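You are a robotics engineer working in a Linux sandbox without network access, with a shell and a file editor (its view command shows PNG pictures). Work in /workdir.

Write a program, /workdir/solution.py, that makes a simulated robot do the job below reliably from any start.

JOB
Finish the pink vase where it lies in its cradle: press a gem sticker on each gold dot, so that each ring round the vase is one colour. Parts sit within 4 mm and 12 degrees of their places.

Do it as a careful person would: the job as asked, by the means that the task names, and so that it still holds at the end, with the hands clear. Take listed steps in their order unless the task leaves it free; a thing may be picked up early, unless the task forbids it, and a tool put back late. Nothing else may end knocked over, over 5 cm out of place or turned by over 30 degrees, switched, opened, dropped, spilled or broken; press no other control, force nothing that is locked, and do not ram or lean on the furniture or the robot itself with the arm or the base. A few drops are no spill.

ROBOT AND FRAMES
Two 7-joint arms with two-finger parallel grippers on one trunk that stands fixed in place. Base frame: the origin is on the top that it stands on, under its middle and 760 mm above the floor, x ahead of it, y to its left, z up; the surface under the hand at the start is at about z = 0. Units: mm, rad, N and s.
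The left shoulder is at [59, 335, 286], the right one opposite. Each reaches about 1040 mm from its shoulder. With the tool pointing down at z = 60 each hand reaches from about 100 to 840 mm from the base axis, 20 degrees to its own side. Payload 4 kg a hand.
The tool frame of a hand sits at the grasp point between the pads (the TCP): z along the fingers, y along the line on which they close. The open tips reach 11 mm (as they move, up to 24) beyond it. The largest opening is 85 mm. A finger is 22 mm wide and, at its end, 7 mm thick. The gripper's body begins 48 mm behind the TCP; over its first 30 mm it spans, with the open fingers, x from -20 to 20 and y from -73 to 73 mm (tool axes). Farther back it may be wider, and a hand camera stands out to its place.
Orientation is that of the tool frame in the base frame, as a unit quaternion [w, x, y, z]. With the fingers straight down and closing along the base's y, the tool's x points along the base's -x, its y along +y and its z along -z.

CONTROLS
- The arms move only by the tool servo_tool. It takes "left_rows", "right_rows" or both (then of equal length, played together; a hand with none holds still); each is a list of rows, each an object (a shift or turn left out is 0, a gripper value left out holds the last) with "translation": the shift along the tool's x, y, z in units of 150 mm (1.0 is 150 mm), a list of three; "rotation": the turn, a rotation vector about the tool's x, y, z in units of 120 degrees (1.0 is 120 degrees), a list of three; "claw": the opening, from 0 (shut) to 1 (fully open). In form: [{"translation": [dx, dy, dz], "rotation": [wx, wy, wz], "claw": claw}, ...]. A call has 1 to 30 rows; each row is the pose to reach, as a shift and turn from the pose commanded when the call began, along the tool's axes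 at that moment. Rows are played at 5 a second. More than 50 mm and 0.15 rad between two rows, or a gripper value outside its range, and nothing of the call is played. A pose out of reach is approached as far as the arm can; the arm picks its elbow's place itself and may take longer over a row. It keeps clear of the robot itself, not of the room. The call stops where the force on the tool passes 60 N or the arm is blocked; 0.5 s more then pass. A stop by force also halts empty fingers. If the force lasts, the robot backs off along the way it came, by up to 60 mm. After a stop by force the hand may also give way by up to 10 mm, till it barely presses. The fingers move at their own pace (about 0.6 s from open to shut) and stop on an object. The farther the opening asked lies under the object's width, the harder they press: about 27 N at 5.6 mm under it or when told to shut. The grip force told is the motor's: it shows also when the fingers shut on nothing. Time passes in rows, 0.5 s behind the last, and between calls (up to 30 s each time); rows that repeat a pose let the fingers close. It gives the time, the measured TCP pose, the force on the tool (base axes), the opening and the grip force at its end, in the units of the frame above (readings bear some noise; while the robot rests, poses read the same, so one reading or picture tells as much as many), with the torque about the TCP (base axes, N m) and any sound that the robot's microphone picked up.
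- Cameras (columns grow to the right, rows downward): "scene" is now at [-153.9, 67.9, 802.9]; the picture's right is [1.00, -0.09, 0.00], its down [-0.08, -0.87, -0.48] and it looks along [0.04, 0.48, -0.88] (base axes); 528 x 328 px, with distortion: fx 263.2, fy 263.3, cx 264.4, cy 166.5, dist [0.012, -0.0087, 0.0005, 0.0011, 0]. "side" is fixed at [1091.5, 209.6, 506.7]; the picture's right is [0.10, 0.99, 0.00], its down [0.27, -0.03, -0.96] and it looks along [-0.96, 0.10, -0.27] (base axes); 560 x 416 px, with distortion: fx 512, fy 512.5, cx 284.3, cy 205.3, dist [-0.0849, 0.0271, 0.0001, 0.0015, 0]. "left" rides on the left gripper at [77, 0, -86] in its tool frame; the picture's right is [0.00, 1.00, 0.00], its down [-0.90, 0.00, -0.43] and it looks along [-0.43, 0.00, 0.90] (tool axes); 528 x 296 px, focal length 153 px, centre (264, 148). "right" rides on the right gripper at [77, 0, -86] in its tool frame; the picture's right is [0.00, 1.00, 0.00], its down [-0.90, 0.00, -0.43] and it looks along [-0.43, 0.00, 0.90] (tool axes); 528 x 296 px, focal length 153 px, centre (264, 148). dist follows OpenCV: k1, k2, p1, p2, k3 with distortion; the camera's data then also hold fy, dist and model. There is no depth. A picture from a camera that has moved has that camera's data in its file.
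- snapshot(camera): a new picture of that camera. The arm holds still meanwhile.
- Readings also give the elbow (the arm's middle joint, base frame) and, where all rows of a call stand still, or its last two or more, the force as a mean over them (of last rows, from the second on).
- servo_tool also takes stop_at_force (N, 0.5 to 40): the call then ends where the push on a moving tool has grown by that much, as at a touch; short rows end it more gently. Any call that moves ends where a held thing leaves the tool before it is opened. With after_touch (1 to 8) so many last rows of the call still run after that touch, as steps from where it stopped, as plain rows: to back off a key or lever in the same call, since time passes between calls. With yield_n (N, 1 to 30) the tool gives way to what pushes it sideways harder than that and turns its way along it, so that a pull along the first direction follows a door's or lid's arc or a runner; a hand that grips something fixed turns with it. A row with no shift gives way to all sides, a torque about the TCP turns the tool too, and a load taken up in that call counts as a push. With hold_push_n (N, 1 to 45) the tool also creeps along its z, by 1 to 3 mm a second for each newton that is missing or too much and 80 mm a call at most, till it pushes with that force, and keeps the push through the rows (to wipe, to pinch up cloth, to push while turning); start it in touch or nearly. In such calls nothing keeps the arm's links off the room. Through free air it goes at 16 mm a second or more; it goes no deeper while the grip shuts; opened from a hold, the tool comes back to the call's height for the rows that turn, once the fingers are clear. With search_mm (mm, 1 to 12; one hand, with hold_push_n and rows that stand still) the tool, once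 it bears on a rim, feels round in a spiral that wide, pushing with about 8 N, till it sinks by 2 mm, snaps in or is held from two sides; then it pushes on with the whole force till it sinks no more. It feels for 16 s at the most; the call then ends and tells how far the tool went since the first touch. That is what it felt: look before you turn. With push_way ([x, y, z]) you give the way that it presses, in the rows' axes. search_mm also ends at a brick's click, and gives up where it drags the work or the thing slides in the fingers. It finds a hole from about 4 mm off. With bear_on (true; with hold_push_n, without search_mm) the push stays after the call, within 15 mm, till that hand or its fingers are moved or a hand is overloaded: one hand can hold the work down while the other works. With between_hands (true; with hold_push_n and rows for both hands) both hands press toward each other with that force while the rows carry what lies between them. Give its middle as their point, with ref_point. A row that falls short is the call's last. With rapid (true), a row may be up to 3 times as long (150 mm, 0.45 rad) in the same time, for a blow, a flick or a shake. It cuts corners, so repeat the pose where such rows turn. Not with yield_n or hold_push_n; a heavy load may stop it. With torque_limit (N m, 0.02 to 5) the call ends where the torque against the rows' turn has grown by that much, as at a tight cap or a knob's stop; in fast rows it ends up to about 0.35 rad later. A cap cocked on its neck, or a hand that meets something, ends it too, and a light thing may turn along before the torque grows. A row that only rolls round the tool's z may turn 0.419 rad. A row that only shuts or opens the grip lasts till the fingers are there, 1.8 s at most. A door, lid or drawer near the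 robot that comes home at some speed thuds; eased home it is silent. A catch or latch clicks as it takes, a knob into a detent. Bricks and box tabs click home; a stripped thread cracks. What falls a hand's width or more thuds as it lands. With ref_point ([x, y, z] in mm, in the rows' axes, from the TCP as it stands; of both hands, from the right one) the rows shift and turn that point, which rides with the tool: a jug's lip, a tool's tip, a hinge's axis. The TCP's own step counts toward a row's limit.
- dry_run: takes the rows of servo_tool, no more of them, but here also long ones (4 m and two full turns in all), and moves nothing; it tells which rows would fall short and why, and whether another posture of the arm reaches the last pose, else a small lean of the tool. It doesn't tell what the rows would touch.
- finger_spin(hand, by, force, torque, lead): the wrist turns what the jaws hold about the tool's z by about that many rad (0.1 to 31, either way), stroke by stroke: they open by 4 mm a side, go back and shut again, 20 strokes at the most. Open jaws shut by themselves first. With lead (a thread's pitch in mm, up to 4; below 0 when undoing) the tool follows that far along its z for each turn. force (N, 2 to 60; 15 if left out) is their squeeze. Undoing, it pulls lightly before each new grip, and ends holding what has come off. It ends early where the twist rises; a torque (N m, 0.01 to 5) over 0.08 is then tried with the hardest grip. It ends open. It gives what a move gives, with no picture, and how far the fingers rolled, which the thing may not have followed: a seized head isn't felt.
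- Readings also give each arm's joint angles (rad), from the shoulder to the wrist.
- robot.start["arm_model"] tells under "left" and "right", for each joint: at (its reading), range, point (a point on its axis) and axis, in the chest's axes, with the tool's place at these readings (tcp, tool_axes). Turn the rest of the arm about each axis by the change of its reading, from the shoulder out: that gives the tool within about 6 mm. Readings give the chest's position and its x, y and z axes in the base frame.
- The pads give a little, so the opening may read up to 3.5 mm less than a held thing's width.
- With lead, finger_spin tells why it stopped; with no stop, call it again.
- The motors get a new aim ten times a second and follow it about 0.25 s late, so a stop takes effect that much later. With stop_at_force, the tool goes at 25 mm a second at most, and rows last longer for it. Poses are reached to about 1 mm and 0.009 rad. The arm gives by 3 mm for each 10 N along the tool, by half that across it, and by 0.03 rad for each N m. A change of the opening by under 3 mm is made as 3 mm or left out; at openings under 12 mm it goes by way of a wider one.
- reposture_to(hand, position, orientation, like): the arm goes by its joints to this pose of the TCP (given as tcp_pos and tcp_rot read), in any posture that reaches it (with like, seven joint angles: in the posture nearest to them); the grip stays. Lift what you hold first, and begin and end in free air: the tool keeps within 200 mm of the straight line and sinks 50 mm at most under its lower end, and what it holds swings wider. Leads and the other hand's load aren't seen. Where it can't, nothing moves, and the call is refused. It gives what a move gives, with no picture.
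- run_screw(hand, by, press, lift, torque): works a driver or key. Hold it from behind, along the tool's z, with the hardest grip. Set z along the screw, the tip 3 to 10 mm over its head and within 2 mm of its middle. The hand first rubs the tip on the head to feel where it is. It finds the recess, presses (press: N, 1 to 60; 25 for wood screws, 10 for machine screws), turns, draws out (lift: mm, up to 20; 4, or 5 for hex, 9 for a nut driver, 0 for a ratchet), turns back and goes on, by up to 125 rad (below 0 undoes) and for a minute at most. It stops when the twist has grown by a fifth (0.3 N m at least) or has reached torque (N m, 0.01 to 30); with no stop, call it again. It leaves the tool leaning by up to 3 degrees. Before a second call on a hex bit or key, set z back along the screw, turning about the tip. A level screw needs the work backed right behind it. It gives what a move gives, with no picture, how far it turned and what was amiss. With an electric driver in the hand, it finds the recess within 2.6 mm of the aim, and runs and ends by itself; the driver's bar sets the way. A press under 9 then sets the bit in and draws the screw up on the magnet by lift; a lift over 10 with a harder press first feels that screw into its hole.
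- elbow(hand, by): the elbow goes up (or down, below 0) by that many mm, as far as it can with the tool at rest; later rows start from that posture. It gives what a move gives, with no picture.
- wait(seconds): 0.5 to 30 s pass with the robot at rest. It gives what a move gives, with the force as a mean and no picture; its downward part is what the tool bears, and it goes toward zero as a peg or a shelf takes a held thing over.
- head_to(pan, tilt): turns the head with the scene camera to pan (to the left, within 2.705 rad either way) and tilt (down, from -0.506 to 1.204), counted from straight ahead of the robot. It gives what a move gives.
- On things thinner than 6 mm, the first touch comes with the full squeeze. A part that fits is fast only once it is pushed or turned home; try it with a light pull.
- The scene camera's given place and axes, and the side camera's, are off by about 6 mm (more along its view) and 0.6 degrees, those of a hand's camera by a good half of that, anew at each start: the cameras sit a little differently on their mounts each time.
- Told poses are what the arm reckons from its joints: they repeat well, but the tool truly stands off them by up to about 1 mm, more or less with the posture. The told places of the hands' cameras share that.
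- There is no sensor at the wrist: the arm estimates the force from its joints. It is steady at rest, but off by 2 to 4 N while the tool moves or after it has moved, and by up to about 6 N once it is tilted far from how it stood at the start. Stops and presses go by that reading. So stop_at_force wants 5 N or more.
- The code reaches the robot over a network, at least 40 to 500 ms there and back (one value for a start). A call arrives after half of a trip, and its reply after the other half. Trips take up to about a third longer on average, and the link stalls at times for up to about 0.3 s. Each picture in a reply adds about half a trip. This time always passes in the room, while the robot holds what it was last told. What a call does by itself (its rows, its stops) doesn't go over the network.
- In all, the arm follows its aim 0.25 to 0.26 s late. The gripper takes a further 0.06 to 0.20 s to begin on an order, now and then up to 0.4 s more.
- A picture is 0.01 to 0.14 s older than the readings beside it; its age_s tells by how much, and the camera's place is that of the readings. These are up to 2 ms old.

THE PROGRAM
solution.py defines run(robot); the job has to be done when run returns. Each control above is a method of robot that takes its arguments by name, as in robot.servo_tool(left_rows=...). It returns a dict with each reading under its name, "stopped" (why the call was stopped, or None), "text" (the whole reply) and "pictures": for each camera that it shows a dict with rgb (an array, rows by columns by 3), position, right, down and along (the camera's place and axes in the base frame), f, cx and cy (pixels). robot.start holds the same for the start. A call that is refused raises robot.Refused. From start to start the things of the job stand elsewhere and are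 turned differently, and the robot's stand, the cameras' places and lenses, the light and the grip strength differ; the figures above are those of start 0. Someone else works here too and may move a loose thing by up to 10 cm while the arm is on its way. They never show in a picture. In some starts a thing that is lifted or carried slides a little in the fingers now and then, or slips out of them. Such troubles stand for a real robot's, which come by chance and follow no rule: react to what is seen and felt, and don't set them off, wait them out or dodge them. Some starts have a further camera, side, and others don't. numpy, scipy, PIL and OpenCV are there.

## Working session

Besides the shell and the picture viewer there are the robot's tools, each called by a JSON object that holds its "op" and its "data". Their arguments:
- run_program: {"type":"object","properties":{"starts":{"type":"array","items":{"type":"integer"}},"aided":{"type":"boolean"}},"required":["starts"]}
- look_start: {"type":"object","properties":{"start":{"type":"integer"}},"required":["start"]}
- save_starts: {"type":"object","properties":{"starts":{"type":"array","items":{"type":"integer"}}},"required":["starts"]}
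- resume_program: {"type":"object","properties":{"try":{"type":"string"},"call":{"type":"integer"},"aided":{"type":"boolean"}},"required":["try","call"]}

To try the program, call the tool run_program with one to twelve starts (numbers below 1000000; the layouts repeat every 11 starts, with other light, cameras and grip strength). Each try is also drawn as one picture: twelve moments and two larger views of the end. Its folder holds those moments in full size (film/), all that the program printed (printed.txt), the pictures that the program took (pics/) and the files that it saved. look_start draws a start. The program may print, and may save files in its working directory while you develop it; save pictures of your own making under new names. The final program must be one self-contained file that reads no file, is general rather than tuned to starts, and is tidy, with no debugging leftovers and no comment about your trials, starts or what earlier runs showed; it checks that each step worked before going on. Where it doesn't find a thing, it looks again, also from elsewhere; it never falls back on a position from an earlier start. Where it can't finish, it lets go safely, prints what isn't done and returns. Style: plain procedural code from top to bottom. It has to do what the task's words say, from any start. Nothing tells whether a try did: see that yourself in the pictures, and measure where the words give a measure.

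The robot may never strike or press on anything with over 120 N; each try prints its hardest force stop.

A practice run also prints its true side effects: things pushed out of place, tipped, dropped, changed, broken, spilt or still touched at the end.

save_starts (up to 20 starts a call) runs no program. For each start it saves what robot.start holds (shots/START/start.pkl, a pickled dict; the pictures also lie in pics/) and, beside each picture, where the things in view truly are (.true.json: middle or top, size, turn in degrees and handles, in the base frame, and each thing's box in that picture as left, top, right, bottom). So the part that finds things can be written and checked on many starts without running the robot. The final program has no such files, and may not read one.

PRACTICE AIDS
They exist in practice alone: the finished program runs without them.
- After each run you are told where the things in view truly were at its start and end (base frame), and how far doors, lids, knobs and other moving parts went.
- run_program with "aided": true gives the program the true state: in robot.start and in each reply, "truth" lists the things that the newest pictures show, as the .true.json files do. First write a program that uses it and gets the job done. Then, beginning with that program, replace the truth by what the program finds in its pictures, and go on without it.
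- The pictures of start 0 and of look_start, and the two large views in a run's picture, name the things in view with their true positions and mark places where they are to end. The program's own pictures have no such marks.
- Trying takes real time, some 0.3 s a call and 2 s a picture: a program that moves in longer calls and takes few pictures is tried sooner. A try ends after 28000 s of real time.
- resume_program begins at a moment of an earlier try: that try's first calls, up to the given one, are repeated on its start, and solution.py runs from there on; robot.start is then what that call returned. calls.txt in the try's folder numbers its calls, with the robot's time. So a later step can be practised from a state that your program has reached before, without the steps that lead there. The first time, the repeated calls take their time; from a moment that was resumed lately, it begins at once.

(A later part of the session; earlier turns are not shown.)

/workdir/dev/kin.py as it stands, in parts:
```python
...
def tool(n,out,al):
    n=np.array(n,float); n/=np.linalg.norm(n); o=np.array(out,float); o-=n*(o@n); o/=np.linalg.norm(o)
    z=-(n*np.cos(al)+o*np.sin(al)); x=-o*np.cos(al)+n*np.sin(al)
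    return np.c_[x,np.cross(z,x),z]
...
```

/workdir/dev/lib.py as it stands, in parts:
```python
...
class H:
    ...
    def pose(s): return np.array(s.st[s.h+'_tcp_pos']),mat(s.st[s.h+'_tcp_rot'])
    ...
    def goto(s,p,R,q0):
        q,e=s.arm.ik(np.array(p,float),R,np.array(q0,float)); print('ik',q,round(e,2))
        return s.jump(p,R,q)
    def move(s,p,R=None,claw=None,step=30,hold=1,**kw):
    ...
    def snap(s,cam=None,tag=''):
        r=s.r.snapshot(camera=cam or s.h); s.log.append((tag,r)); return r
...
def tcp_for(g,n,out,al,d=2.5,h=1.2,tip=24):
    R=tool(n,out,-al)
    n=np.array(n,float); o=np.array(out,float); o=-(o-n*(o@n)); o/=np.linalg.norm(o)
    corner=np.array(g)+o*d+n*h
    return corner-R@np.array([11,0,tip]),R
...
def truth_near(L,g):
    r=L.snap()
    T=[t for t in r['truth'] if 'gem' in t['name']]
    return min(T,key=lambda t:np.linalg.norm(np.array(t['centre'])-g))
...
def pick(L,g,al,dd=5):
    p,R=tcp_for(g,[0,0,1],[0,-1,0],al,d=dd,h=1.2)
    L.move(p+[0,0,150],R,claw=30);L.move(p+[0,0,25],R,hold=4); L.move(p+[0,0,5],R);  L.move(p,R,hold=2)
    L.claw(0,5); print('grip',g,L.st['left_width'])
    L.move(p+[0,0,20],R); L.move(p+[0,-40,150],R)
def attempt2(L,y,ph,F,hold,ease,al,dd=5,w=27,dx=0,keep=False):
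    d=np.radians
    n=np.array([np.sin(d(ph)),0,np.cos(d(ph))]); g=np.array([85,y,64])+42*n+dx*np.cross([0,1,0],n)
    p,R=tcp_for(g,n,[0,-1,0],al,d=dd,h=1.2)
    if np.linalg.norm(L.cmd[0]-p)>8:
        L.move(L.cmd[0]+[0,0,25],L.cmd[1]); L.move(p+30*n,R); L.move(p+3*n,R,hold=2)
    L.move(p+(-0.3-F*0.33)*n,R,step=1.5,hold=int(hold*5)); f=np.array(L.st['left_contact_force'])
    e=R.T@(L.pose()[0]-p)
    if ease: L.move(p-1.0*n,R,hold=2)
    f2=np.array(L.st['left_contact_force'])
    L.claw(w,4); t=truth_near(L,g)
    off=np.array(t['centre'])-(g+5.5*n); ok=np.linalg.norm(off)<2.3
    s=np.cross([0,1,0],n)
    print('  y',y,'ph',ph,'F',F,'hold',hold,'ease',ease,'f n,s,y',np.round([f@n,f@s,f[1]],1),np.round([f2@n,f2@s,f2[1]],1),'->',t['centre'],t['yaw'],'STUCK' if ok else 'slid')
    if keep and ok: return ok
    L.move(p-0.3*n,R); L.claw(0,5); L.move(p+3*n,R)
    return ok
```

{"op": "run_program", "data": {"starts": [0], "aided": true}}

```text
start 0: the program ran to its end; ended at 248 s after 147 calls; force stops 0; side effects: vase gem is still touched; picture: runs/011_start0/film.png
truly, at the start (base frame, mm): gem sticker middle [5.0, 717.0, 14.0], turned -98.0 degrees; gem sticker middle [54.0, 210.0, 14.0], turned -65.0 degrees; gem sticker middle [12.0, 766.0, 14.0], turned -98.0 degrees; gem sticker middle [75.0, 164.0, 14.0], turned -65.0 degrees; gem sticker middle [98.0, 704.0, 14.0], turned -98.0 degrees; gem sticker middle [97.0, 229.0, 14.0], turned -65.0 degrees; gem sticker middle [105.0, 754.0, 14.0], turned -98.0 degrees; gem sticker middle [11.0, 190.0, 14.0], turned -65.0 degrees; gem sticker middle [32.0, 144.0, 14.0], turned -65.0 degrees; gem sticker middle [58.0, 760.0, 14.0], turned -98.0 degrees; gem sticker middle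 [52.0, 710.0, 14.0], turned -98.0 degrees; table tripod middle [264.0, 84.0, 67.0], turned 8.0 degrees; tripod leg middle [336.0, 94.0, 26.0], turned to -0.0 degrees (shut 0.0, open 62.0); tripod leg middle [237.0, 18.0, 26.0], turned to -0.0 degrees (shut 0.0, open 62.0); medium vase middle [429.0, 388.0, 96.0], turned -90.0 degrees; tripod leg middle [221.0, 141.0, 26.0], turned to -0.0 degrees (shut 0.0, open 62.0)
truly, at the end (base frame, mm): gem sticker middle [5.0, 717.0, 14.0], turned -98.0 degrees; gem sticker middle [54.0, 210.0, 14.0], turned -65.0 degrees; gem sticker middle [12.0, 766.0, 14.0], turned -98.0 degrees; gem sticker middle [75.0, 164.0, 14.0], turned -65.0 degrees; gem sticker middle [66.0, 470.0, 111.0], turned -103.0 degrees; gem sticker middle [97.0, 229.0, 14.0], turned -65.0 degrees; gem sticker middle [105.0, 754.0, 14.0], turned -98.0 degrees; gem sticker middle [11.0, 190.0, 14.0], turned -65.0 degrees; gem sticker middle [32.0, 144.0, 14.0], turned -65.0 degrees; gem sticker middle [58.0, 760.0, 14.0], turned -98.0 degrees; gem sticker middle [52.0, 710.0, 14.0], turned -98.0 degrees; pink vase middle [85.0, 506.0, 60.0], turned -90.0 degrees; marbled cradle middle [85.0, 505.0, 22.0], turned -90.0 degrees; table tripod middle [264.0, 84.0, 67.0], turned 8.0 degrees; sticker tile middle [55.0, 735.0, 5.0], turned -98.0 degrees; tripod leg middle [336.0, 94.0, 26.0], turned to -0.0 degrees (shut 0.0, open 62.0)
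truly, parts that move: tripod leg turns from 0 (shut) to 62 (open) degrees: -0 at the start, -0 to -0 on the way, -0 at the end; tripod leg turns from 0 (shut) to 62 (open) degrees: -0 at the start, -0 to -0 on the way, -0 at the end; tripod leg turns from 0 (shut) to 62 (open) degrees: -0 at the start, -0 to -0 on the way, -0 at the end; tripod leg turns from 0 (shut) to 62 (open) degrees: -0 at the start, -0 to -0 on the way, -0 at the end
 1.36 -0.02] 0.0
ik [-1.59  0.51 -0.    1.94  0.    0.69  0.01] 0.0
grip [98, 704, 9] 19.5
  y 529 ph 22.5 F 10 hold 2 ease 0 f n,s,y [ 9.7 -1.2 -1.7] [ 9.7 -1.2 -1.7] -> [107.0, 529.0, 106.0] -98.0 slid
  y 529 ph 22.5 F 4 hold 2 ease 0 f n,s,y [ 5.7  0.2 -1.2] [ 5.7  0.2 -1.2] -> [108.0, 530.0, 106.0] -101.0 slid
  y 529 ph 22.5 F 10 hold 2 ease 1 f n,s,y [ 7.2 -0.4 -0.5] [ 1.3  0.2 -0.9] -> [107.0, 530.0, 106.0] -104.0 slid
  y 529 ph 22.5 F 10 hold 4 ease 0 f n,s,y [ 6.  -0.9  0.7] [ 6.  -0.9  0.7] -> [107.0, 530.0, 106.0] -104.0 slid
  y 529 ph 22.5 F 1.5 hold 0.4 ease 0 f n,s,y [ 0.9 -0.1 -0.8] [ 0.9 -0.1 -0.8] -> [107.0, 529.0, 106.0] -104.0 slid
  y 529 ph 22.5 F 15 hold 2 ease 0 f n,s,y [13.3 -1.4 -1.1] [13.3 -1.4 -1.1] -> [104.0, 529.0, 108.0] -105.0 STUCK
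  y 529 ph 22.5 F 6 hold 0.4 ease 0 f n,s,y [ 6.5 -1.2 -0.8] [ 6.5 -1.2 -0.8] -> [107.0, 530.0, 106.0] -104.0 slid
  y 529 ph -22.5 F 10 hold 2 ease 0 f n,s,y [11.2  2.3 -1.6] [11.2  2.3 -1.6] -> [67.0, 530.0, 108.0] -104.0 STUCK
  y 529 ph -22.5 F 4 hold 2 ease 0 f n,s,y [ 3.9 -0.2 -1.8] [ 3.9 -0.2 -1.8] -> [67.0, 531.0, 108.0] -104.0 STUCK
  y 529 ph -22.5 F 10 hold 2 ease 1 f n,s,y [10.6  0.6 -2.2] [ 0.7 -1.  -0.9] -> [63.0, 531.0, 106.0] -104.0 slid
  y 529 ph -22.5 F 10 hold 4 ease 0 f n,s,y [ 7.9  0.  -1.9] [ 7.9  0.  -1.9] -> [63.0, 531.0, 106.0] -104.0 slid
  y 529 ph -22.5 F 1.5 hold 0.4 ease 0 f n,s,y [-0.1  0.5 -0.7] [-0.1  0.5 -0.7] -> [63.0, 530.0, 106.0] -104.0 slid
  y 529 ph -22.5 F 15 hold 2 ease 0 f n,s,y [16.3  1.8 -2.2] [16.3  1.8 -2.2] -> [63.0, 530.0, 106.0] -104.0 slid
  y 529 ph -22.5 F 6 hold 0.4 ease 0 f n,s,y [ 6.4  1.5 -1.2] [ 6.4  1.5 -1.2] -> [63.0, 531.0, 106.0] -104.0 slid
  y 469 ph -22.5 F 10 hold 2 ease 0 f n,s,y [10.7  0.6 -2.4] [10.7  0.6 -2.4] -> [63.0, 470.0, 106.0] -103.0 slid
  y 469 ph -22.5 F 4 hold 2 ease 0 f n,s,y [ 4.7 -0.2 -0.9] [ 4.7 -0.2 -0.9] -> [67.0, 470.0, 108.0] -104.0 STUCK
  y 469 ph -22.5 F 10 hold 2 ease 1 f n,s,y [10.1 -0.  -1.4] [ 3.4  0.1 -0.6] -> [67.0, 470.0, 108.0] -104.0 STUCK
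  y 469 ph -22.5 F 10 hold 4 ease 0 f n,s,y [10.9  1.3 -0.9] [10.9  1.3 -0.9] -> [67.0, 470.0, 108.0] -104.0 STUCK
  y 469 ph -22.5 F 1.5 hold 0.4 ease 0 f n,s,y [ 2.9  0.2 -1.3] [ 2.9  0.2 -1.3] -> [67.0, 470.0, 108.0] -104.0 STUCK
  y 469 ph -22.5 F 15 hold 2 ease 0 f n,s,y [17.5  0.8 -2.4] [17.5  0.8 -2.4] -> [64.0, 470.0, 106.0] -104.0 slid
  y 469 ph -22.5 F 6 hold 0.4 ease 0 f n,s,y [ 6.8  0.8 -1.2] [ 6.8  0.8 -1.2] -> [63.0, 470.0, 106.0] -104.0 slid
```

```bash
cd /workdir; sed -i "s/'->',t\['centre'\],t\['yaw'\],'STUCK' if ok else 'slid')\n    if keep//" dev/lib.py; python3 - <<'E'
s=open('/workdir/dev/lib.py').read()
s=s.replace("np.round([f2@n,f2@s,f2[1]],1),'->'","'e',np.round([e0@n,e0@s,e0[1]],1),'rot',np.round(rr,1),'->'")
s=s.replace("    e=R.T@(L.pose()[0]-p)\n","    e0=L.pose()[0]-p; rr=np.degrees(Rot.from_matrix(R.T@L.pose()[1]).as_rotvec())\n")
open('/workdir/dev/lib.py','w').write(s)
E
cat > solution.py <<'E'
import sys; sys.path.insert(0,'/workdir/dev')
from lib import *
def run(robot):
    L=H(robot,'left'); L.quiet=True
    d=np.radians; q0=[-1.57,.5,0,1.6,0,1.3,0]; up=np.array([0,0,1.])
    L.goto([200,620,330],tool([0,0,1],[-.45,-1,0],0),[-1.1,.2,0,1.6,0,1.3,0])
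    R=tool([0,0,1],[0,-1,0],0)
    L.goto([55,735,100],R,q0)
    al=d(15); P=22.5
    pick(L,[98,704,9],al)
    for y,ph in [(475,45)]:
        for F,hold,ease in [(10,2,0),(4,2,0),(4,1,0),(10,1,0),(3,1,0),(15,1,0),(6,1,0),(4,1,0)]:
            attempt2(L,y,ph,F,hold,ease,al,w=26)
    for dx in [-3,-3,-3,-1.5,-1.5,-1.5,1.5,1.5,1.5,3,3,3]:
        attempt2(L,529,P,6,1,0,al,dx=dx)
E
```

```text
(no output)
```

{"op": "run_program", "data": {"starts": [0], "aided": true}}

```text
start 0: the program ran to its end; ended at 213 s after 135 calls; force stops 0; side effects: vase gem is still touched; picture: runs/012_start0/film.png
truly, at the start (base frame, mm): gem sticker middle [5.0, 717.0, 14.0], turned -98.0 degrees; gem sticker middle [54.0, 210.0, 14.0], turned -65.0 degrees; gem sticker middle [12.0, 766.0, 14.0], turned -98.0 degrees; gem sticker middle [75.0, 164.0, 14.0], turned -65.0 degrees; gem sticker middle [98.0, 704.0, 14.0], turned -98.0 degrees; gem sticker middle [97.0, 229.0, 14.0], turned -65.0 degrees; gem sticker middle [105.0, 754.0, 14.0], turned -98.0 degrees; gem sticker middle [11.0, 190.0, 14.0], turned -65.0 degrees; gem sticker middle [32.0, 144.0, 14.0], turned -65.0 degrees; gem sticker middle [58.0, 760.0, 14.0], turned -98.0 degrees; gem sticker middle [52.0, 710.0, 14.0], turned -98.0 degrees; table tripod middle [264.0, 84.0, 67.0], turned 8.0 degrees; tripod leg middle [336.0, 94.0, 26.0], turned to -0.0 degrees (shut 0.0, open 62.0); tripod leg middle [237.0, 18.0, 26.0], turned to -0.0 degrees (shut 0.0, open 62.0); medium vase middle [429.0, 388.0, 96.0], turned -90.0 degrees; tripod leg middle [221.0, 141.0, 26.0], turned to -0.0 degrees (shut 0.0, open 62.0)
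truly, at the end (base frame, mm): gem sticker middle [5.0, 717.0, 14.0], turned -98.0 degrees; gem sticker middle [54.0, 210.0, 14.0], turned -65.0 degrees; gem sticker middle [12.0, 766.0, 14.0], turned -98.0 degrees; gem sticker middle [75.0, 164.0, 14.0], turned -65.0 degrees; gem sticker middle [108.0, 530.0, 110.0], turned -104.0 degrees; gem sticker middle [97.0, 229.0, 14.0], turned -65.0 degrees; gem sticker middle [105.0, 754.0, 14.0], turned -98.0 degrees; gem sticker middle [11.0, 190.0, 14.0], turned -65.0 degrees; gem sticker middle [32.0, 144.0, 14.0], turned -65.0 degrees; gem sticker middle [58.0, 760.0, 14.0], turned -98.0 degrees; gem sticker middle [52.0, 710.0, 14.0], turned -98.0 degrees; pink vase middle [85.0, 505.0, 60.0], turned -90.0 degrees; marbled cradle middle [85.0, 505.0, 22.0], turned -90.0 degrees; sticker tile middle [55.0, 735.0, 5.0], turned -98.0 degrees; polishing cloth middle [278.0, 683.0, 1.0], its own corners [[171.0, 780.0, 1.0], [179.0, 582.0, 1.0], [378.0, 590.0, 1.0], [370.0, 787.0, 1.0]], 100% lying open; table tripod middle [264.0, 84.0, 67.0], turned 8.0 degrees
truly, parts that move: tripod leg turns from 0 (shut) to 62 (open) degrees: -0 at the start, -0 to -0 on the way, -0 at the end; tripod leg turns from 0 (shut) to 62 (open) degrees: -0 at the start, -0 to -0 on the way, -0 at the end; tripod leg turns from 0 (shut) to 62 (open) degrees: -0 at the start, -0 to -0 on the way, -0 at the end
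 -0.5] e [-0.1  0.5  0.1] rot [0.1 0.  0.1] -> [121.0, 476.0, 95.0] -101.0 slid
  y 475 ph 45 F 4 hold 1 ease 0 f n,s,y [ 3.3 -0.4 -1.6] e [-0.2  0.6  0.4] rot [0.1 0.  0.1] -> [119.0, 477.0, 97.0] -101.0 STUCK
  y 475 ph 45 F 10 hold 1 ease 0 f n,s,y [ 7.9 -1.3  0.4] e [-0.1 -0.1  0.3] rot [0.1 0.1 0.1] -> [121.0, 477.0, 95.0] -101.0 slid
  y 475 ph 45 F 3 hold 1 ease 0 f n,s,y [ 2.5  0.8 -0.8] e [-0.2  0.7  0.1] rot [ 0.1 -0.1  0.2] -> [119.0, 476.0, 97.0] -101.0 STUCK
  y 475 ph 45 F 15 hold 1 ease 0 f n,s,y [12.1 -1.9  0.7] e [-0.2  0.3  0.1] rot [ 0.   0.1 -0. ] -> [121.0, 477.0, 95.0] -101.0 slid
  y 475 ph 45 F 6 hold 1 ease 0 f n,s,y [ 5.9  0.  -0.6] e [-0.4  0.6  0.2] rot [ 0.  -0.   0.1] -> [121.0, 477.0, 94.0] -101.0 slid
  y 475 ph 45 F 4 hold 1 ease 0 f n,s,y [ 2.1  0.4 -0.8] e [-0.4 -0.1  0.1] rot [ 0.  -0.   0.1] -> [121.0, 476.0, 94.0] -101.0 slid
  y 529 ph 22.5 F 6 hold 1 ease 0 f n,s,y [ 5.5 -0.3 -0.8] e [-0.4 -0.1 -0.2] rot [-0.1  0.1  0.2] -> [104.0, 530.0, 107.0] -104.0 slid
  y 529 ph 22.5 F 6 hold 1 ease 0 f n,s,y [ 3.9  0.1 -1.5] e [-0.4  0.6  0.1] rot [-0.1  0.1  0.2] -> [105.0, 530.0, 107.0] -104.0 slid
  y 529 ph 22.5 F 6 hold 1 ease 0 f n,s,y [ 4.   0.5 -1.3] e [-0.3  0.1  0.1] rot [-0.   0.2  0.1] -> [101.0, 530.0, 109.0] -104.0 STUCK
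  y 529 ph 22.5 F 6 hold 1 ease 0 f n,s,y [ 7.1 -1.1 -2.1] e [-0.   0.2 -0.2] rot [0.1 0.3 0.2] -> [106.0, 531.0, 107.0] -104.0 slid
  y 529 ph 22.5 F 6 hold 1 ease 0 f n,s,y [ 5.7 -0.5 -2.1] e [-0.5  0.3  0. ] rot [-0.   0.2  0.2] -> [106.0, 531.0, 106.0] -104.0 slid
  y 529 ph 22.5 F 6 hold 1 ease 0 f n,s,y [ 3.9 -0.6 -1.6] e [-1.   0.4  0. ] rot [-0.   0.2  0.1] -> [106.0, 531.0, 107.0] -104.0 slid
  y 529 ph 22.5 F 6 hold 1 ease 0 f n,s,y [ 6.6 -3.4 -0.5] e [-0.1 -1.  -0.2] rot [0.1 0.3 0. ] -> [108.0, 531.0, 106.0] -104.0 slid
  y 529 ph 22.5 F 6 hold 1 ease 0 f n,s,y [ 7.7 -0.8 -2.1] e [0.3 0.4 0.1] rot [-0.2  0.2  0.2] -> [109.0, 532.0, 105.0] -105.0 slid
  y 529 ph 22.5 F 6 hold 1 ease 0 f n,s,y [ 6.8  0.8 -2.8] e [ 0.1 -0.  -0.2] rot [-0.   0.4  0.1] -> [109.0, 531.0, 105.0] -104.0 slid
  y 529 ph 22.5 F 6 hold 1 ease 0 f n,s,y [ 6.  -1.   0.2] e [-0.4  0.2  0. ] rot [-0.   0.4  0.1] -> [110.0, 531.0, 105.0] -104.0 slid
  y 529 ph 22.5 F 6 hold 1 ease 0 f n,s,y [ 3.7 -0.5 -1.2] e [-0.7 -0.2 -0.1] rot [-0.   0.4  0.1] -> [110.0, 531.0, 105.0] -104.0 slid
  y 529 ph 22.5 F 6 hold 1 ease 0 f n,s,y [ 4.6 -0.4 -0.2] e [-1.   0.  -0.2] rot [-0.1 -0.   0.3] -> [110.0, 531.0, 105.0] -105.0 slid
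```

```bash
cd /workdir; cat >> dev/lib.py <<'E'
def seq(L,R,pts,**kw):
    p0,R0=L.cmd; w=Rot.from_matrix(R0.T@R).as_rotvec(); rows=[]
    for p,c in pts:
        r={'translation':[float(v) for v in R0.T@(p-p0)/150],'rotation':[float(v) for v in w/np.radians(120)]}
        if c is not None: r['claw']=c/85
        rows.append(r)
    L.st=L.r.servo_tool(**{L.h+'_rows':rows},**kw)
    L.cmd=L.pose() if (L.st['stopped'] or kw) else (np.array(pts[-1][0]),R)
def setup(robot,al):
    L=H(robot,'left'); L.quiet=True
    L.goto([200,620,330],tool([0,0,1],[-.45,-1,0],0),[-1.1,.2,0,1.6,0,1.3,0])
    T=L.snap()['truth']
    V=np.array([t for t in T if t['name']=='pink vase'][0]['centre'])+[0,0,4]
    G=[np.array(t['centre'])-[0,0,5] for t in T if t['name']=='gem sticker' and t['centre'][1]>600]
    L.goto([55,735,100],tool([0,0,1],[0,-1,0],0),[-1.57,.5,0,1.6,0,1.3,0])
    print([t['yaw'] for t in T if t['name']=='pink vase'],V)
    return L,V,G
E
cat > solution.py <<'E'
import sys; sys.path.insert(0,'/workdir/dev')
from lib import *
def run(robot):
    d=np.radians; al=d(15)
    L,V,G=setup(robot,al)
    pick(L,G[0],al)
    n=np.array([np.sin(d(22.5)),0,np.cos(d(22.5))]); g=V+[0,24,0]+42*n
    p,R=tcp_for(g,n,[0,-1,0],al,d=5,h=1.2)
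    L.move(p+30*n,R); L.move(p+3*n,R,hold=2)
    at=lambda k,c=None,m=1:[(p+k*n,c)]*m
    def st(): return '%.1fN w%.1f g%.1f'%(np.array(L.st['left_contact_force'])@n,L.st['left_width'],L.st['left_finger_force'])
    res={}
    for rep in range(3):
      for mode in ['low','unload','light3','light8','push3']:
        o=[]
        if mode=='low':
            seq(L,R,at(2)+at(1)+at(0)+at(-.7)+at(-1.3,None,4)); o.append(st())
        if mode=='unload':
            seq(L,R,at(2)+at(1)+at(0)+at(-1)+at(-2)+at(-3.3,None,4)+at(-2.8,None,2)+at(-2.3,None,2)+at(-1.8,None,2)+at(-1.3,None,6)); o.append(st())
        if mode.startswith('light'):
            k=-1.3 if mode=='light3' else -2.8
            seq(L,R,at(2)+at(1)+at(0)+at(-.7)+at(-1.3)+at(k,None,3)); o.append(st())
            seq(L,R,at(k,19.4,5)); o.append(st())
        if mode=='push3':
            seq(L,R,at(2)+at(1.)); seq(L,R,at(1,None,10),hold_push_n=4,push_way=[float(v) for v in -R.T@n]); o.append(st())
        seq(L,R,[(L.cmd[0],25)]*3); o.append(st())
        t=truth_near(L,g); off=np.array(t['centre'])-(g+5.5*n); s=off@np.cross([0,1,0],n)
        print(mode,o,round(s,1),'STUCK' if s<1.7 else 'slid'); res.setdefault(mode,[]).append(int(s<1.7))
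        seq(L,R,at(-.3)+at(-.3,0,5)+at(3,0,2))
    print(res)
E
```

```text
(no output)
```

{"op": "run_program", "data": {"starts": [0,11], "aided": true}}

```text
start 0: the program ran to its end; ended at 149 s after 81 calls; force stops 0; side effects: vase gem is still touched; picture: runs/013_start0/film.png
truly, at the start (base frame, mm): gem sticker middle [5.0, 717.0, 14.0], turned -98.0 degrees; gem sticker middle [54.0, 210.0, 14.0], turned -65.0 degrees; gem sticker middle [12.0, 766.0, 14.0], turned -98.0 degrees; gem sticker middle [75.0, 164.0, 14.0], turned -65.0 degrees; gem sticker middle [98.0, 704.0, 14.0], turned -98.0 degrees; gem sticker middle [97.0, 229.0, 14.0], turned -65.0 degrees; gem sticker middle [105.0, 754.0, 14.0], turned -98.0 degrees; gem sticker middle [11.0, 190.0, 14.0], turned -65.0 degrees; gem sticker middle [32.0, 144.0, 14.0], turned -65.0 degrees; gem sticker middle [58.0, 760.0, 14.0], turned -98.0 degrees; gem sticker middle [52.0, 710.0, 14.0], turned -98.0 degrees; table tripod middle [264.0, 84.0, 67.0], turned 8.0 degrees; tripod leg middle [336.0, 94.0, 26.0], turned to -0.0 degrees (shut 0.0, open 62.0); tripod leg middle [237.0, 18.0, 26.0], turned to -0.0 degrees (shut 0.0, open 62.0); medium vase middle [429.0, 388.0, 96.0], turned -90.0 degrees; tripod leg middle [221.0, 141.0, 26.0], turned to -0.0 degrees (shut 0.0, open 62.0)
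truly, at the end (base frame, mm): gem sticker middle [105.0, 530.0, 110.0], turned -104.0 degrees; gem sticker middle [54.0, 210.0, 14.0], turned -65.0 degrees; gem sticker middle [12.0, 766.0, 14.0], turned -98.0 degrees; gem sticker middle [75.0, 164.0, 14.0], turned -65.0 degrees; gem sticker middle [98.0, 704.0, 14.0], turned -98.0 degrees; gem sticker middle [97.0, 229.0, 14.0], turned -65.0 degrees; gem sticker middle [105.0, 754.0, 14.0], turned -98.0 degrees; gem sticker middle [11.0, 190.0, 14.0], turned -65.0 degrees; gem sticker middle [32.0, 144.0, 14.0], turned -65.0 degrees; gem sticker middle [59.0, 760.0, 14.0], turned -98.0 degrees; gem sticker middle [52.0, 710.0, 14.0], turned -98.0 degrees; pink vase middle [85.0, 505.0, 60.0], turned -90.0 degrees; marbled cradle middle [85.0, 505.0, 22.0], turned -90.0 degrees; sticker tile middle [55.0, 735.0, 5.0], turned -98.0 degrees; polishing cloth middle [278.0, 683.0, 1.0], its own corners [[171.0, 780.0, 1.0], [179.0, 582.0, 1.0], [378.0, 590.0, 1.0], [370.0, 787.0, 1.0]], 100% lying open; table tripod middle [264.0, 84.0, 67.0], turned 8.0 degrees
truly, parts that move: tripod leg turns from 0 (shut) to 62 (open) degrees: -0 at the start, -0 to -0 on the way, -0 at the end; tripod leg turns from 0 (shut) to 62 (open) degrees: -0 at the start, -0 to -0 on the way, -0 at the end; tripod leg turns from 0 (shut) to 62 (open) degrees: -0 at the start, -0 to -0 on the way, -0 at the end; tripod leg turns from 0 (shut) to 62 (open) degrees: -0 at the start, -0 to -0 on the way, -0 at the end
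ik [-1.12  0.04  0.01  1.75 -0.    1.36 -0.02] 0.0
ik [-1.59  0.51 -0.    1.94  0.    0.69  0.01] 0.0
[-90.0] [ 85. 505.  64.]
grip [  5. 717.   9.] 19.5
low ['3.3N w19.5 g25.9', '0.7N w25.3 g0.0'] 0.7 STUCK
unload ['2.7N w19.5 g27.0', '-0.5N w25.3 g0.1'] 0.7 STUCK
light3 ['0.4N w19.5 g26.9', '1.0N w19.5 g0.9', '0.4N w24.8 g0.1'] 0.7 STUCK
light8 ['6.7N w19.5 g27.1', '-0.1N w19.5 g0.6', '-0.1N w25.6 g0.1'] 2.9 slid
push3 ['3.9N w19.2 g26.9', '0.1N w25.3 g0.1'] 0.7 STUCK
low ['1.1N w19.2 g26.7', '0.8N w25.3 g0.1'] 0.7 STUCK
unload ['4.5N w19.2 g26.5', '0.3N w25.3 g0.1'] 3.3 slid
light3 ['2.2N w19.2 g26.6', '1.0N w19.5 g0.4', '0.4N w25.6 g0.1'] 2.9 slid
light8 ['7.1N w19.2 g26.8', '0.6N w19.2 g0.0', '0.7N w25.3 g0.0'] 3.3 slid
push3 ['3.2N w19.2 g26.5', '0.6N w25.3 g0.1'] 3.3 slid
low ['3.6N w19.2 g26.9', '1.0N w25.3 g0.1'] 3.3 slid
unload ['3.2N w19.2 g27.5', '0.4N w25.3 g0.1'] 3.3 slid
light3 ['3.2N w19.2 g27.4', '2.6N w19.5 g1.1', '0.4N w24.8 g0.1'] 2.9 slid
light8 ['6.8N w19.2 g26.7', '0.3N w19.2 g0.1', '0.3N w25.3 g0.0'] 3.3 slid
push3 ['3.3N w19.2 g26.7', '-0.4N w25.3 g0.1'] 3.3 slid
{'low': [1, 1, 0], 'unload': [1, 0, 0], 'light3': [1, 0, 0], 'light8': [0, 0, 0], 'push3': [1, 0, 0]}

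start 11: the program ran to its end; ended at 143 s after 81 calls; force stops 0; side effects: vase gem is still touched; picture: runs/013_start11/film.png
truly, at the start (base frame, mm): gem sticker middle [5.0, 717.0, 14.0], turned -98.0 degrees; gem sticker middle [54.0, 210.0, 14.0], turned -65.0 degrees; gem sticker middle [12.0, 766.0, 14.0], turned -98.0 degrees; gem sticker middle [75.0, 164.0, 14.0], turned -65.0 degrees; gem sticker middle [98.0, 704.0, 14.0], turned -98.0 degrees; gem sticker middle [97.0, 229.0, 14.0], turned -65.0 degrees; gem sticker middle [105.0, 754.0, 14.0], turned -98.0 degrees; gem sticker middle [11.0, 190.0, 14.0], turned -65.0 degrees; gem sticker middle [32.0, 144.0, 14.0], turned -65.0 degrees; gem sticker middle [58.0, 760.0, 14.0], turned -98.0 degrees; gem sticker middle [52.0, 710.0, 14.0], turned -98.0 degrees; table tripod middle [264.0, 84.0, 67.0], turned 8.0 degrees; tripod leg middle [336.0, 94.0, 26.0], turned to -0.0 degrees (shut 0.0, open 62.0); medium vase middle [429.0, 388.0, 96.0], turned -90.0 degrees; tripod leg middle [237.0, 18.0, 26.0], turned to -0.0 degrees (shut 0.0, open 62.0); tall vase middle [394.0, 297.0, 113.0], turned -90.0 degrees
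truly, at the end (base frame, mm): gem sticker middle [104.0, 527.0, 111.0], turned -104.0 degrees; gem sticker middle [54.0, 210.0, 14.0], turned -65.0 degrees; gem sticker middle [12.0, 766.0, 14.0], turned -98.0 degrees; gem sticker middle [75.0, 164.0, 14.0], turned -65.0 degrees; gem sticker middle [99.0, 704.0, 14.0], turned -98.0 degrees; gem sticker middle [97.0, 229.0, 14.0], turned -65.0 degrees; gem sticker middle [105.0, 754.0, 14.0], turned -98.0 degrees; gem sticker middle [11.0, 190.0, 14.0], turned -65.0 degrees; gem sticker middle [32.0, 144.0, 14.0], turned -65.0 degrees; gem sticker middle [59.0, 760.0, 14.0], turned -98.0 degrees; gem sticker middle [52.0, 710.0, 14.0], turned -98.0 degrees; pink vase middle [85.0, 505.0, 60.0], turned -90.0 degrees; marbled cradle middle [85.0, 505.0, 22.0], turned -90.0 degrees; sticker tile middle [55.0, 735.0, 5.0], turned -98.0 degrees; polishing cloth middle [278.0, 683.0, 1.0], its own corners [[171.0, 780.0, 1.0], [179.0, 582.0, 1.0], [378.0, 590.0, 1.0], [370.0, 787.0, 1.0]], 100% lying open; table tripod middle [264.0, 84.0, 67.0], turned 8.0 degrees
truly, parts that move: tripod leg turns from 0 (shut) to 62 (open) degrees: -0 at the start, -0 to -0 on the way, -0 at the end; tripod leg turns from 0 (shut) to 62 (open) degrees: -0 at the start, -0 to -0 on the way, -0 at the end; tripod leg turns from 0 (shut) to 62 (open) degrees: -0 at the start, -0 to -0 on the way, -0 at the end
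ik [-1.12  0.03  0.01  1.75 -0.    1.36 -0.02] 0.0
ik [-1.59  0.51 -0.    1.94  0.    0.69  0.01] 0.0
[-90.0] [ 85. 505.  64.]
grip [  5. 717.   9.] 19.4
low ['4.2N w19.4 g35.6', '0.9N w25.2 g0.1'] 2.9 slid
unload ['4.8N w19.4 g35.6', '1.0N w25.2 g0.0'] 3.3 slid
light3 ['5.7N w19.1 g35.6', '2.3N w19.1 g0.1', '2.2N w25.2 g0.1'] 3.3 slid
light8 ['7.5N w19.1 g35.9', '0.5N w19.1 g0.1', '0.7N w25.2 g0.0'] 3.3 slid
push3 ['3.5N w19.1 g35.9', '0.3N w25.2 g0.0'] 4.3 slid
low ['3.8N w19.1 g36.0', '0.8N w25.2 g0.1'] 2.9 slid
unload ['4.6N w19.1 g35.8', '2.6N w25.2 g0.0'] 0.7 STUCK
light3 ['4.2N w19.1 g35.8', '0.7N w19.1 g0.8', '0.3N w25.2 g0.1'] 4.3 slid
light8 ['5.8N w19.1 g35.9', '-1.2N w19.1 g0.5', '-1.2N w25.2 g0.1'] 4.3 slid
push3 ['4.1N w19.1 g35.7', '0.8N w25.2 g0.0'] 4.3 slid
low ['0.9N w19.1 g35.4', '0.2N w25.2 g0.1'] 4.3 slid
unload ['2.5N w19.1 g36.1', '1.6N w25.2 g0.1'] 3.3 slid
light3 ['2.6N w19.1 g35.7', '0.6N w19.1 g0.0', '0.8N w25.2 g0.0'] 4.3 slid
light8 ['8.4N w19.1 g35.9', '0.8N w19.1 g0.7', '0.9N w25.2 g0.0'] 2.9 slid
push3 ['5.0N w19.1 g35.3', '2.4N w25.2 g0.1'] 2.9 slid
{'low': [0, 0, 0], 'unload': [0, 1, 0], 'light3': [0, 0, 0], 'light8': [0, 0, 0], 'push3': [0, 0, 0]}
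```

```bash
cd /workdir; cat > solution.py <<'E'
import sys; sys.path.insert(0,'/workdir/dev')
from lib import *
def run(robot):
    d=np.radians; al=d(15)
    L,V,G=setup(robot,al)
    pick(L,G[0],al)
    n=np.array([np.sin(d(22.5)),0,np.cos(d(22.5))]); g=V+[0,24,0]+42*n; sv=np.cross([0,1,0],n)
    p,R=tcp_for(g,n,[0,-1,0],al,d=5,h=1.2)
    L.move(p+30*n,R); L.move(p+2*n,R,hold=2)
    at=lambda k,c=None,m=1:[(p+k*n,c)]*m
    def st(): return '%.1fN w%.1f g%.1f'%(np.array(L.st['left_contact_force'])@n,L.st['left_width'],L.st['left_finger_force'])
    def slid():
        t=truth_near(L,g); off=np.array(t['centre'])-(g+5.5*n); return round(off@sv,1),round(off@n,1)
    for c in [15,17,18,18.4,18.7,19.0]:
        seq(L,R,at(2,0,3)+at(2,c,4)); print('ask',c,st())
    res={}; tops=0
    for rep in range(3):
      for c in [18,18.5,18.9]:
        o=[]
        seq(L,R,at(2,0,2)+at(2,c,4)+at(1)+at(0)+at(-.7)+at(-1.5,None,4)); o.append(st())
        seq(L,R,[(L.cmd[0],25)]*3); o.append(st())
        s=slid(); print(c,o,s,'STUCK' if s[0]<1.7 else 'slid'); res.setdefault(c,[]).append(int(s[0]<1.7))
        if s[0]<1.7 and tops<2:
            tops+=1
            pt,Rt=tcp_for(g+11*n,n,[0,-1,0],al,d=1,h=0)
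            seq(L,R,at(10)+at(20)+at(20,0,4))
            for F in [4,10,20]:
                seq(L,R,[(pt+k*n,None) for k in [3,1,0,-F*.15]+[-F*.33]*5]); a=st()
                seq(L,R,[(pt+k*n,None) for k in [0,3,6]]); s=slid(); print('   top',F,a,s)
                if s[0]>1.7: print(res); return
            seq(L,R,at(20,26,4)+at(10)+at(2))
        seq(L,R,at(-.3)+at(-.3,0,5)+at(2,0,2))
    print(res)
E
```

```text
(no output)
```

{"op": "run_program", "data": {"starts": [0,11,22], "aided": true}}

```text
start 0: the program ran to its end; ended at 145 s after 76 calls; force stops 0; side effects: vase gem is still touched; picture: runs/014_start0/film.png
truly, at the start (base frame, mm): gem sticker middle [5.0, 717.0, 14.0], turned -98.0 degrees; gem sticker middle [54.0, 210.0, 14.0], turned -65.0 degrees; gem sticker middle [12.0, 766.0, 14.0], turned -98.0 degrees; gem sticker middle [75.0, 164.0, 14.0], turned -65.0 degrees; gem sticker middle [98.0, 704.0, 14.0], turned -98.0 degrees; gem sticker middle [97.0, 229.0, 14.0], turned -65.0 degrees; gem sticker middle [105.0, 754.0, 14.0], turned -98.0 degrees; gem sticker middle [11.0, 190.0, 14.0], turned -65.0 degrees; gem sticker middle [32.0, 144.0, 14.0], turned -65.0 degrees; gem sticker middle [58.0, 760.0, 14.0], turned -98.0 degrees; gem sticker middle [52.0, 710.0, 14.0], turned -98.0 degrees; table tripod middle [264.0, 84.0, 67.0], turned 8.0 degrees; tripod leg middle [336.0, 94.0, 26.0], turned to -0.0 degrees (shut 0.0, open 62.0); tripod leg middle [237.0, 18.0, 26.0], turned to -0.0 degrees (shut 0.0, open 62.0); medium vase middle [429.0, 388.0, 96.0], turned -90.0 degrees; tripod leg middle [221.0, 141.0, 26.0], turned to -0.0 degrees (shut 0.0, open 62.0)
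truly, at the end (base frame, mm): gem sticker middle [105.0, 522.0, 110.0], turned -104.0 degrees; gem sticker middle [54.0, 210.0, 14.0], turned -65.0 degrees; gem sticker middle [12.0, 766.0, 14.0], turned -98.0 degrees; gem sticker middle [75.0, 164.0, 14.0], turned -65.0 degrees; gem sticker middle [99.0, 704.0, 14.0], turned -98.0 degrees; gem sticker middle [97.0, 229.0, 14.0], turned -65.0 degrees; gem sticker middle [105.0, 754.0, 14.0], turned -98.0 degrees; gem sticker middle [11.0, 190.0, 14.0], turned -65.0 degrees; gem sticker middle [32.0, 144.0, 14.0], turned -65.0 degrees; gem sticker middle [59.0, 760.0, 14.0], turned -98.0 degrees; gem sticker middle [52.0, 710.0, 14.0], turned -98.0 degrees; pink vase middle [85.0, 505.0, 60.0], turned -90.0 degrees; marbled cradle middle [85.0, 505.0, 22.0], turned -90.0 degrees; sticker tile middle [55.0, 735.0, 5.0], turned -98.0 degrees; polishing cloth middle [278.0, 683.0, 1.0], its own corners [[171.0, 780.0, 1.0], [179.0, 582.0, 1.0], [378.0, 590.0, 1.0], [370.0, 787.0, 1.0]], 100% lying open; table tripod middle [264.0, 84.0, 67.0], turned 8.0 degrees
truly, parts that move: tripod leg turns from 0 (shut) to 62 (open) degrees: -0 at the start, -0 to -0 on the way, -0 at the end; tripod leg turns from 0 (shut) to 62 (open) degrees: -0 at the start, -0 to -0 on the way, -0 at the end; tripod leg turns from 0 (shut) to 62 (open) degrees: -0 at the start, -0 to -0 on the way, -0 at the end; tripod leg turns from 0 (shut) to 62 (open) degrees: -0 at the start, -0 to -0 on the way, -0 at the end
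ik [-1.12  0.04  0.01  1.75 -0.    1.36 -0.02] 0.0
ik [-1.59  0.51 -0.    1.94  0.    0.69  0.01] 0.0
[-90.0] [ 85. 505.  64.]
grip [  5. 717.   9.] 19.5
ask 15 0.1N w19.5 g16.7
ask 17 0.3N w19.5 g16.6
ask 18 -0.6N w19.5 g15.5
ask 18.4 -0.8N w19.5 g2.2
ask 18.7 -0.7N w19.2 g2.0
ask 19.0 -0.8N w19.2 g0.3
18 ['11.1N w19.2 g26.9', '-0.6N w25.3 g0.1'] (np.float64(2.9), np.float64(0.3)) slid
18.5 ['1.5N w19.2 g2.7', '-0.2N w25.3 g0.1'] (np.float64(0.7), np.float64(0.4)) STUCK
   top 4 4.3N w0.0 g17.0 (np.float64(0.7), np.float64(0.4))
   top 10 10.0N w0.0 g17.0 (np.float64(0.7), np.float64(0.4))
   top 20 19.1N w0.0 g17.2 (np.float64(0.7), np.float64(0.4))
18.9 ['-0.6N w19.2 g0.1', '-0.6N w25.3 g0.1'] (np.float64(4.3), np.float64(-0.3)) slid
18 ['9.1N w19.2 g27.2', '-0.6N w25.3 g0.1'] (np.float64(4.3), np.float64(-0.3)) slid
18.5 ['3.0N w19.2 g2.0', '-0.3N w25.3 g0.0'] (np.float64(0.7), np.float64(0.4)) STUCK
   top 4 3.9N w0.0 g16.5 (np.float64(0.7), np.float64(0.4))
   top 10 5.4N w0.0 g17.0 (np.float64(0.7), np.float64(0.4))
   top 20 16.0N w0.0 g17.5 (np.float64(0.7), np.float64(0.4))
18.9 ['0.9N w19.5 g1.3', '0.1N w24.8 g0.0'] (np.float64(2.9), np.float64(0.3)) slid
18 ['6.7N w19.5 g26.7', '0.4N w25.3 g0.1'] (np.float64(2.9), np.float64(0.3)) slid
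18.5 ['-0.1N w19.2 g0.5', '0.0N w25.3 g0.1'] (np.float64(2.9), np.float64(0.3)) slid
18.9 ['1.4N w19.2 g0.2', '0.1N w25.3 g0.1'] (np.float64(2.9), np.float64(0.3)) slid
{18: [0, 0, 0], 18.5: [1, 1, 0], 18.9: [0, 0, 0]}

start 11: the program ran to its end; ended at 110 s after 54 calls; force stops 0; side effects: vase gem is still touched; picture: runs/014_start11/film.png
truly, at the start (base frame, mm): gem sticker middle [5.0, 717.0, 14.0], turned -98.0 degrees; gem sticker middle [54.0, 210.0, 14.0], turned -65.0 degrees; gem sticker middle [12.0, 766.0, 14.0], turned -98.0 degrees; gem sticker middle [75.0, 164.0, 14.0], turned -65.0 degrees; gem sticker middle [98.0, 704.0, 14.0], turned -98.0 degrees; gem sticker middle [97.0, 229.0, 14.0], turned -65.0 degrees; gem sticker middle [105.0, 754.0, 14.0], turned -98.0 degrees; gem sticker middle [11.0, 190.0, 14.0], turned -65.0 degrees; gem sticker middle [32.0, 144.0, 14.0], turned -65.0 degrees; gem sticker middle [58.0, 760.0, 14.0], turned -98.0 degrees; gem sticker middle [52.0, 710.0, 14.0], turned -98.0 degrees; table tripod middle [264.0, 84.0, 67.0], turned 8.0 degrees; tripod leg middle [336.0, 94.0, 26.0], turned to -0.0 degrees (shut 0.0, open 62.0); medium vase middle [429.0, 388.0, 96.0], turned -90.0 degrees; tripod leg middle [237.0, 18.0, 26.0], turned to -0.0 degrees (shut 0.0, open 62.0); tall vase middle [394.0, 297.0, 113.0], turned -90.0 degrees
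truly, at the end (base frame, mm): gem sticker middle [107.0, 523.0, 109.0], turned -105.0 degrees; gem sticker middle [54.0, 210.0, 14.0], turned -65.0 degrees; gem sticker middle [12.0, 766.0, 14.0], turned -98.0 degrees; gem sticker middle [75.0, 164.0, 14.0], turned -65.0 degrees; gem sticker middle [98.0, 704.0, 14.0], turned -98.0 degrees; gem sticker middle [97.0, 229.0, 14.0], turned -65.0 degrees; gem sticker middle [105.0, 754.0, 14.0], turned -98.0 degrees; gem sticker middle [11.0, 190.0, 14.0], turned -65.0 degrees; gem sticker middle [32.0, 144.0, 14.0], turned -65.0 degrees; gem sticker middle [58.0, 760.0, 14.0], turned -98.0 degrees; gem sticker middle [52.0, 710.0, 14.0], turned -98.0 degrees; pink vase middle [84.0, 505.0, 60.0], turned -90.0 degrees; marbled cradle middle [84.0, 505.0, 22.0], turned -90.0 degrees; sticker tile middle [55.0, 735.0, 5.0], turned -98.0 degrees; polishing cloth middle [278.0, 683.0, 1.0], its own corners [[171.0, 780.0, 1.0], [179.0, 582.0, 1.0], [378.0, 590.0, 1.0], [370.0, 787.0, 1.0]], 100% lying open; table tripod middle [264.0, 84.0, 67.0], turned 8.0 degrees
truly, parts that move: tripod leg turns from 0 (shut) to 62 (open) degrees: -0 at the start, -0 to -0 on the way, -0 at the end; tripod leg turns from 0 (shut) to 62 (open) degrees: -0 at the start, -0 to -0 on the way, -0 at the end; tripod leg turns from 0 (shut) to 62 (open) degrees: -0 at the start, -0 to -0 on the way, -0 at the end
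ik [-1.12  0.03  0.01  1.75 -0.    1.36 -0.02] 0.0
ik [-1.59  0.51 -0.    1.94  0.    0.69  0.01] 0.0
[-90.0] [ 85. 505.  64.]
grip [  5. 717.   9.] 19.4
ask 15 2.5N w19.4 g22.4
ask 17 2.5N w19.4 g21.6
ask 18 3.2N w19.1 g2.3
ask 18.4 3.2N w19.1 g0.6
ask 18.7 3.2N w19.1 g0.9
ask 19.0 8.8N w20.2 g0.5
18 ['11.5N w18.4 g2.0', '1.5N w25.2 g0.0'] (np.float64(7.4), np.float64(-0.1)) slid
18.5 ['9.4N w18.7 g1.9', '1.9N w24.8 g0.0'] (np.float64(4.3), np.float64(-0.3)) slid
18.9 ['11.8N w19.1 g1.6', '1.0N w24.8 g0.0'] (np.float64(6.5), np.float64(-0.4)) slid
18 ['9.3N w18.0 g1.5', '-0.2N w24.8 g0.1'] (np.float64(6.5), np.float64(-0.4)) slid
18.5 ['8.4N w19.1 g1.1', '0.8N w25.2 g0.1'] (np.float64(5.2), np.float64(0.1)) slid
18.9 ['7.6N w19.4 g1.2', '1.7N w25.6 g0.1'] (np.float64(3.3), np.float64(-0.7)) slid
18 ['9.7N w18.4 g0.9', '-0.2N w25.2 g0.1'] (np.float64(2.0), np.float64(-0.1)) slid
18.5 ['6.8N w18.7 g1.2', '1.0N w24.5 g0.1'] (np.float64(4.3), np.float64(-0.3)) slid
18.9 ['7.6N w18.7 g0.9', '-0.9N w25.6 g0.2'] (np.float64(5.2), np.float64(0.1)) slid
{18: [0, 0, 0], 18.5: [0, 0, 0], 18.9: [0, 0, 0]}

start 22: the program ran to its end; ended at 157 s after 76 calls; force stops 0; side effects: vase gem is still touched; picture: runs/014_start22/film.png
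truly, at the start (base frame, mm): gem sticker middle [5.0, 717.0, 14.0], turned -98.0 degrees; gem sticker middle [54.0, 210.0, 14.0], turned -65.0 degrees; gem sticker middle [12.0, 766.0, 14.0], turned -98.0 degrees; gem sticker middle [75.0, 164.0, 14.0], turned -65.0 degrees; gem sticker middle [98.0, 704.0, 14.0], turned -98.0 degrees; gem sticker middle [97.0, 229.0, 14.0], turned -65.0 degrees; gem sticker middle [105.0, 754.0, 14.0], turned -98.0 degrees; gem sticker middle [11.0, 190.0, 14.0], turned -65.0 degrees; gem sticker middle [32.0, 144.0, 14.0], turned -65.0 degrees; gem sticker middle [58.0, 760.0, 14.0], turned -98.0 degrees; gem sticker middle [52.0, 710.0, 14.0], turned -98.0 degrees; medium vase middle [429.0, 388.0, 96.0], turned -90.0 degrees; table tripod middle [264.0, 84.0, 67.0], turned 8.0 degrees; tall vase middle [394.0, 297.0, 113.0], turned -90.0 degrees; tripod leg middle [336.0, 94.0, 26.0], turned to -0.0 degrees (shut 0.0, open 62.0); tripod leg middle [237.0, 18.0, 26.0], turned to -0.0 degrees (shut 0.0, open 62.0)
truly, at the end (base frame, mm): gem sticker middle [104.0, 525.0, 110.0], turned -104.0 degrees; gem sticker middle [54.0, 210.0, 14.0], turned -65.0 degrees; gem sticker middle [12.0, 766.0, 14.0], turned -98.0 degrees; gem sticker middle [75.0, 164.0, 14.0], turned -65.0 degrees; gem sticker middle [98.0, 704.0, 14.0], turned -98.0 degrees; gem sticker middle [97.0, 229.0, 14.0], turned -65.0 degrees; gem sticker middle [105.0, 754.0, 14.0], turned -98.0 degrees; gem sticker middle [11.0, 190.0, 14.0], turned -65.0 degrees; gem sticker middle [32.0, 144.0, 14.0], turned -65.0 degrees; gem sticker middle [58.0, 760.0, 14.0], turned -98.0 degrees; gem sticker middle [52.0, 710.0, 14.0], turned -98.0 degrees; pink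 vase middle [85.0, 506.0, 60.0], turned -90.0 degrees; marbled cradle middle [85.0, 505.0, 22.0], turned -90.0 degrees; sticker tile middle [55.0, 735.0, 5.0], turned -98.0 degrees; polishing cloth middle [278.0, 683.0, 1.0], its own corners [[171.0, 780.0, 1.0], [179.0, 582.0, 1.0], [378.0, 590.0, 1.0], [370.0, 787.0, 1.0]], 100% lying open; table tripod middle [264.0, 84.0, 67.0], turned 8.0 degrees
truly, parts that move: tripod leg turns from 0 (shut) to 62 (open) degrees: -0 at the start, -0 to -0 on the way, -0 at the end; tripod leg turns from 0 (shut) to 62 (open) degrees: -0 at the start, -0 to -0 on the way, -0 at the end; tripod leg turns from 0 (shut) to 62 (open) degrees: -0 at the start, -0 to -0 on the way, -0 at the end
ik [-1.12  0.04  0.01  1.75 -0.    1.36 -0.02] 0.0
ik [-1.59  0.51 -0.    1.94  0.    0.69  0.01] 0.0
[-90.0] [ 85. 505.  64.]
grip [  5. 717.   9.] 19.5
ask 15 1.2N w19.5 g17.5
ask 17 1.2N w19.5 g18.2
ask 18 1.3N w19.2 g18.1
ask 18.4 1.9N w19.2 g2.8
ask 18.7 1.6N w19.2 g2.4
ask 19.0 0.9N w19.2 g0.1
18 ['10.4N w19.2 g28.8', '1.3N w25.3 g0.0'] (np.float64(3.9), np.float64(0.6)) slid
18.5 ['4.1N w19.2 g2.1', '1.7N w25.3 g0.0'] (np.float64(0.7), np.float64(0.4)) STUCK
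   top 4 5.7N w0.0 g19.0 (np.float64(0.7), np.float64(0.4))
   top 10 10.6N w0.0 g18.7 (np.float64(0.7), np.float64(0.4))
   top 20 20.0N w0.0 g19.2 (np.float64(0.7), np.float64(0.4))
18.9 ['2.7N w19.2 g0.1', '2.7N w25.3 g0.0'] (np.float64(3.9), np.float64(0.6)) slid
18 ['10.0N w19.2 g29.0', '1.0N w25.3 g0.1'] (np.float64(0.7), np.float64(0.4)) STUCK
   top 4 4.6N w0.0 g22.1 (np.float64(0.7), np.float64(0.4))
   top 10 11.7N w0.0 g18.6 (np.float64(0.7), np.float64(0.4))
   top 20 18.9N w0.0 g18.6 (np.float64(0.7), np.float64(0.4))
18.5 ['4.5N w19.2 g2.2', '0.2N w25.3 g0.1'] (np.float64(0.7), np.float64(0.4)) STUCK
18.9 ['-0.7N w19.2 g0.0', '-1.1N w25.3 g0.0'] (np.float64(3.9), np.float64(0.6)) slid
18 ['5.0N w19.2 g28.9', '-1.7N w25.3 g0.2'] (np.float64(2.9), np.float64(0.3)) slid
18.5 ['1.0N w19.5 g2.8', '0.4N w25.3 g0.1'] (np.float64(2.9), np.float64(0.3)) slid
18.9 ['2.7N w19.5 g1.1', '2.4N w24.8 g0.0'] (np.float64(2.9), np.float64(0.3)) slid
{18: [0, 1, 0], 18.5: [1, 1, 0], 18.9: [0, 0, 0]}
```

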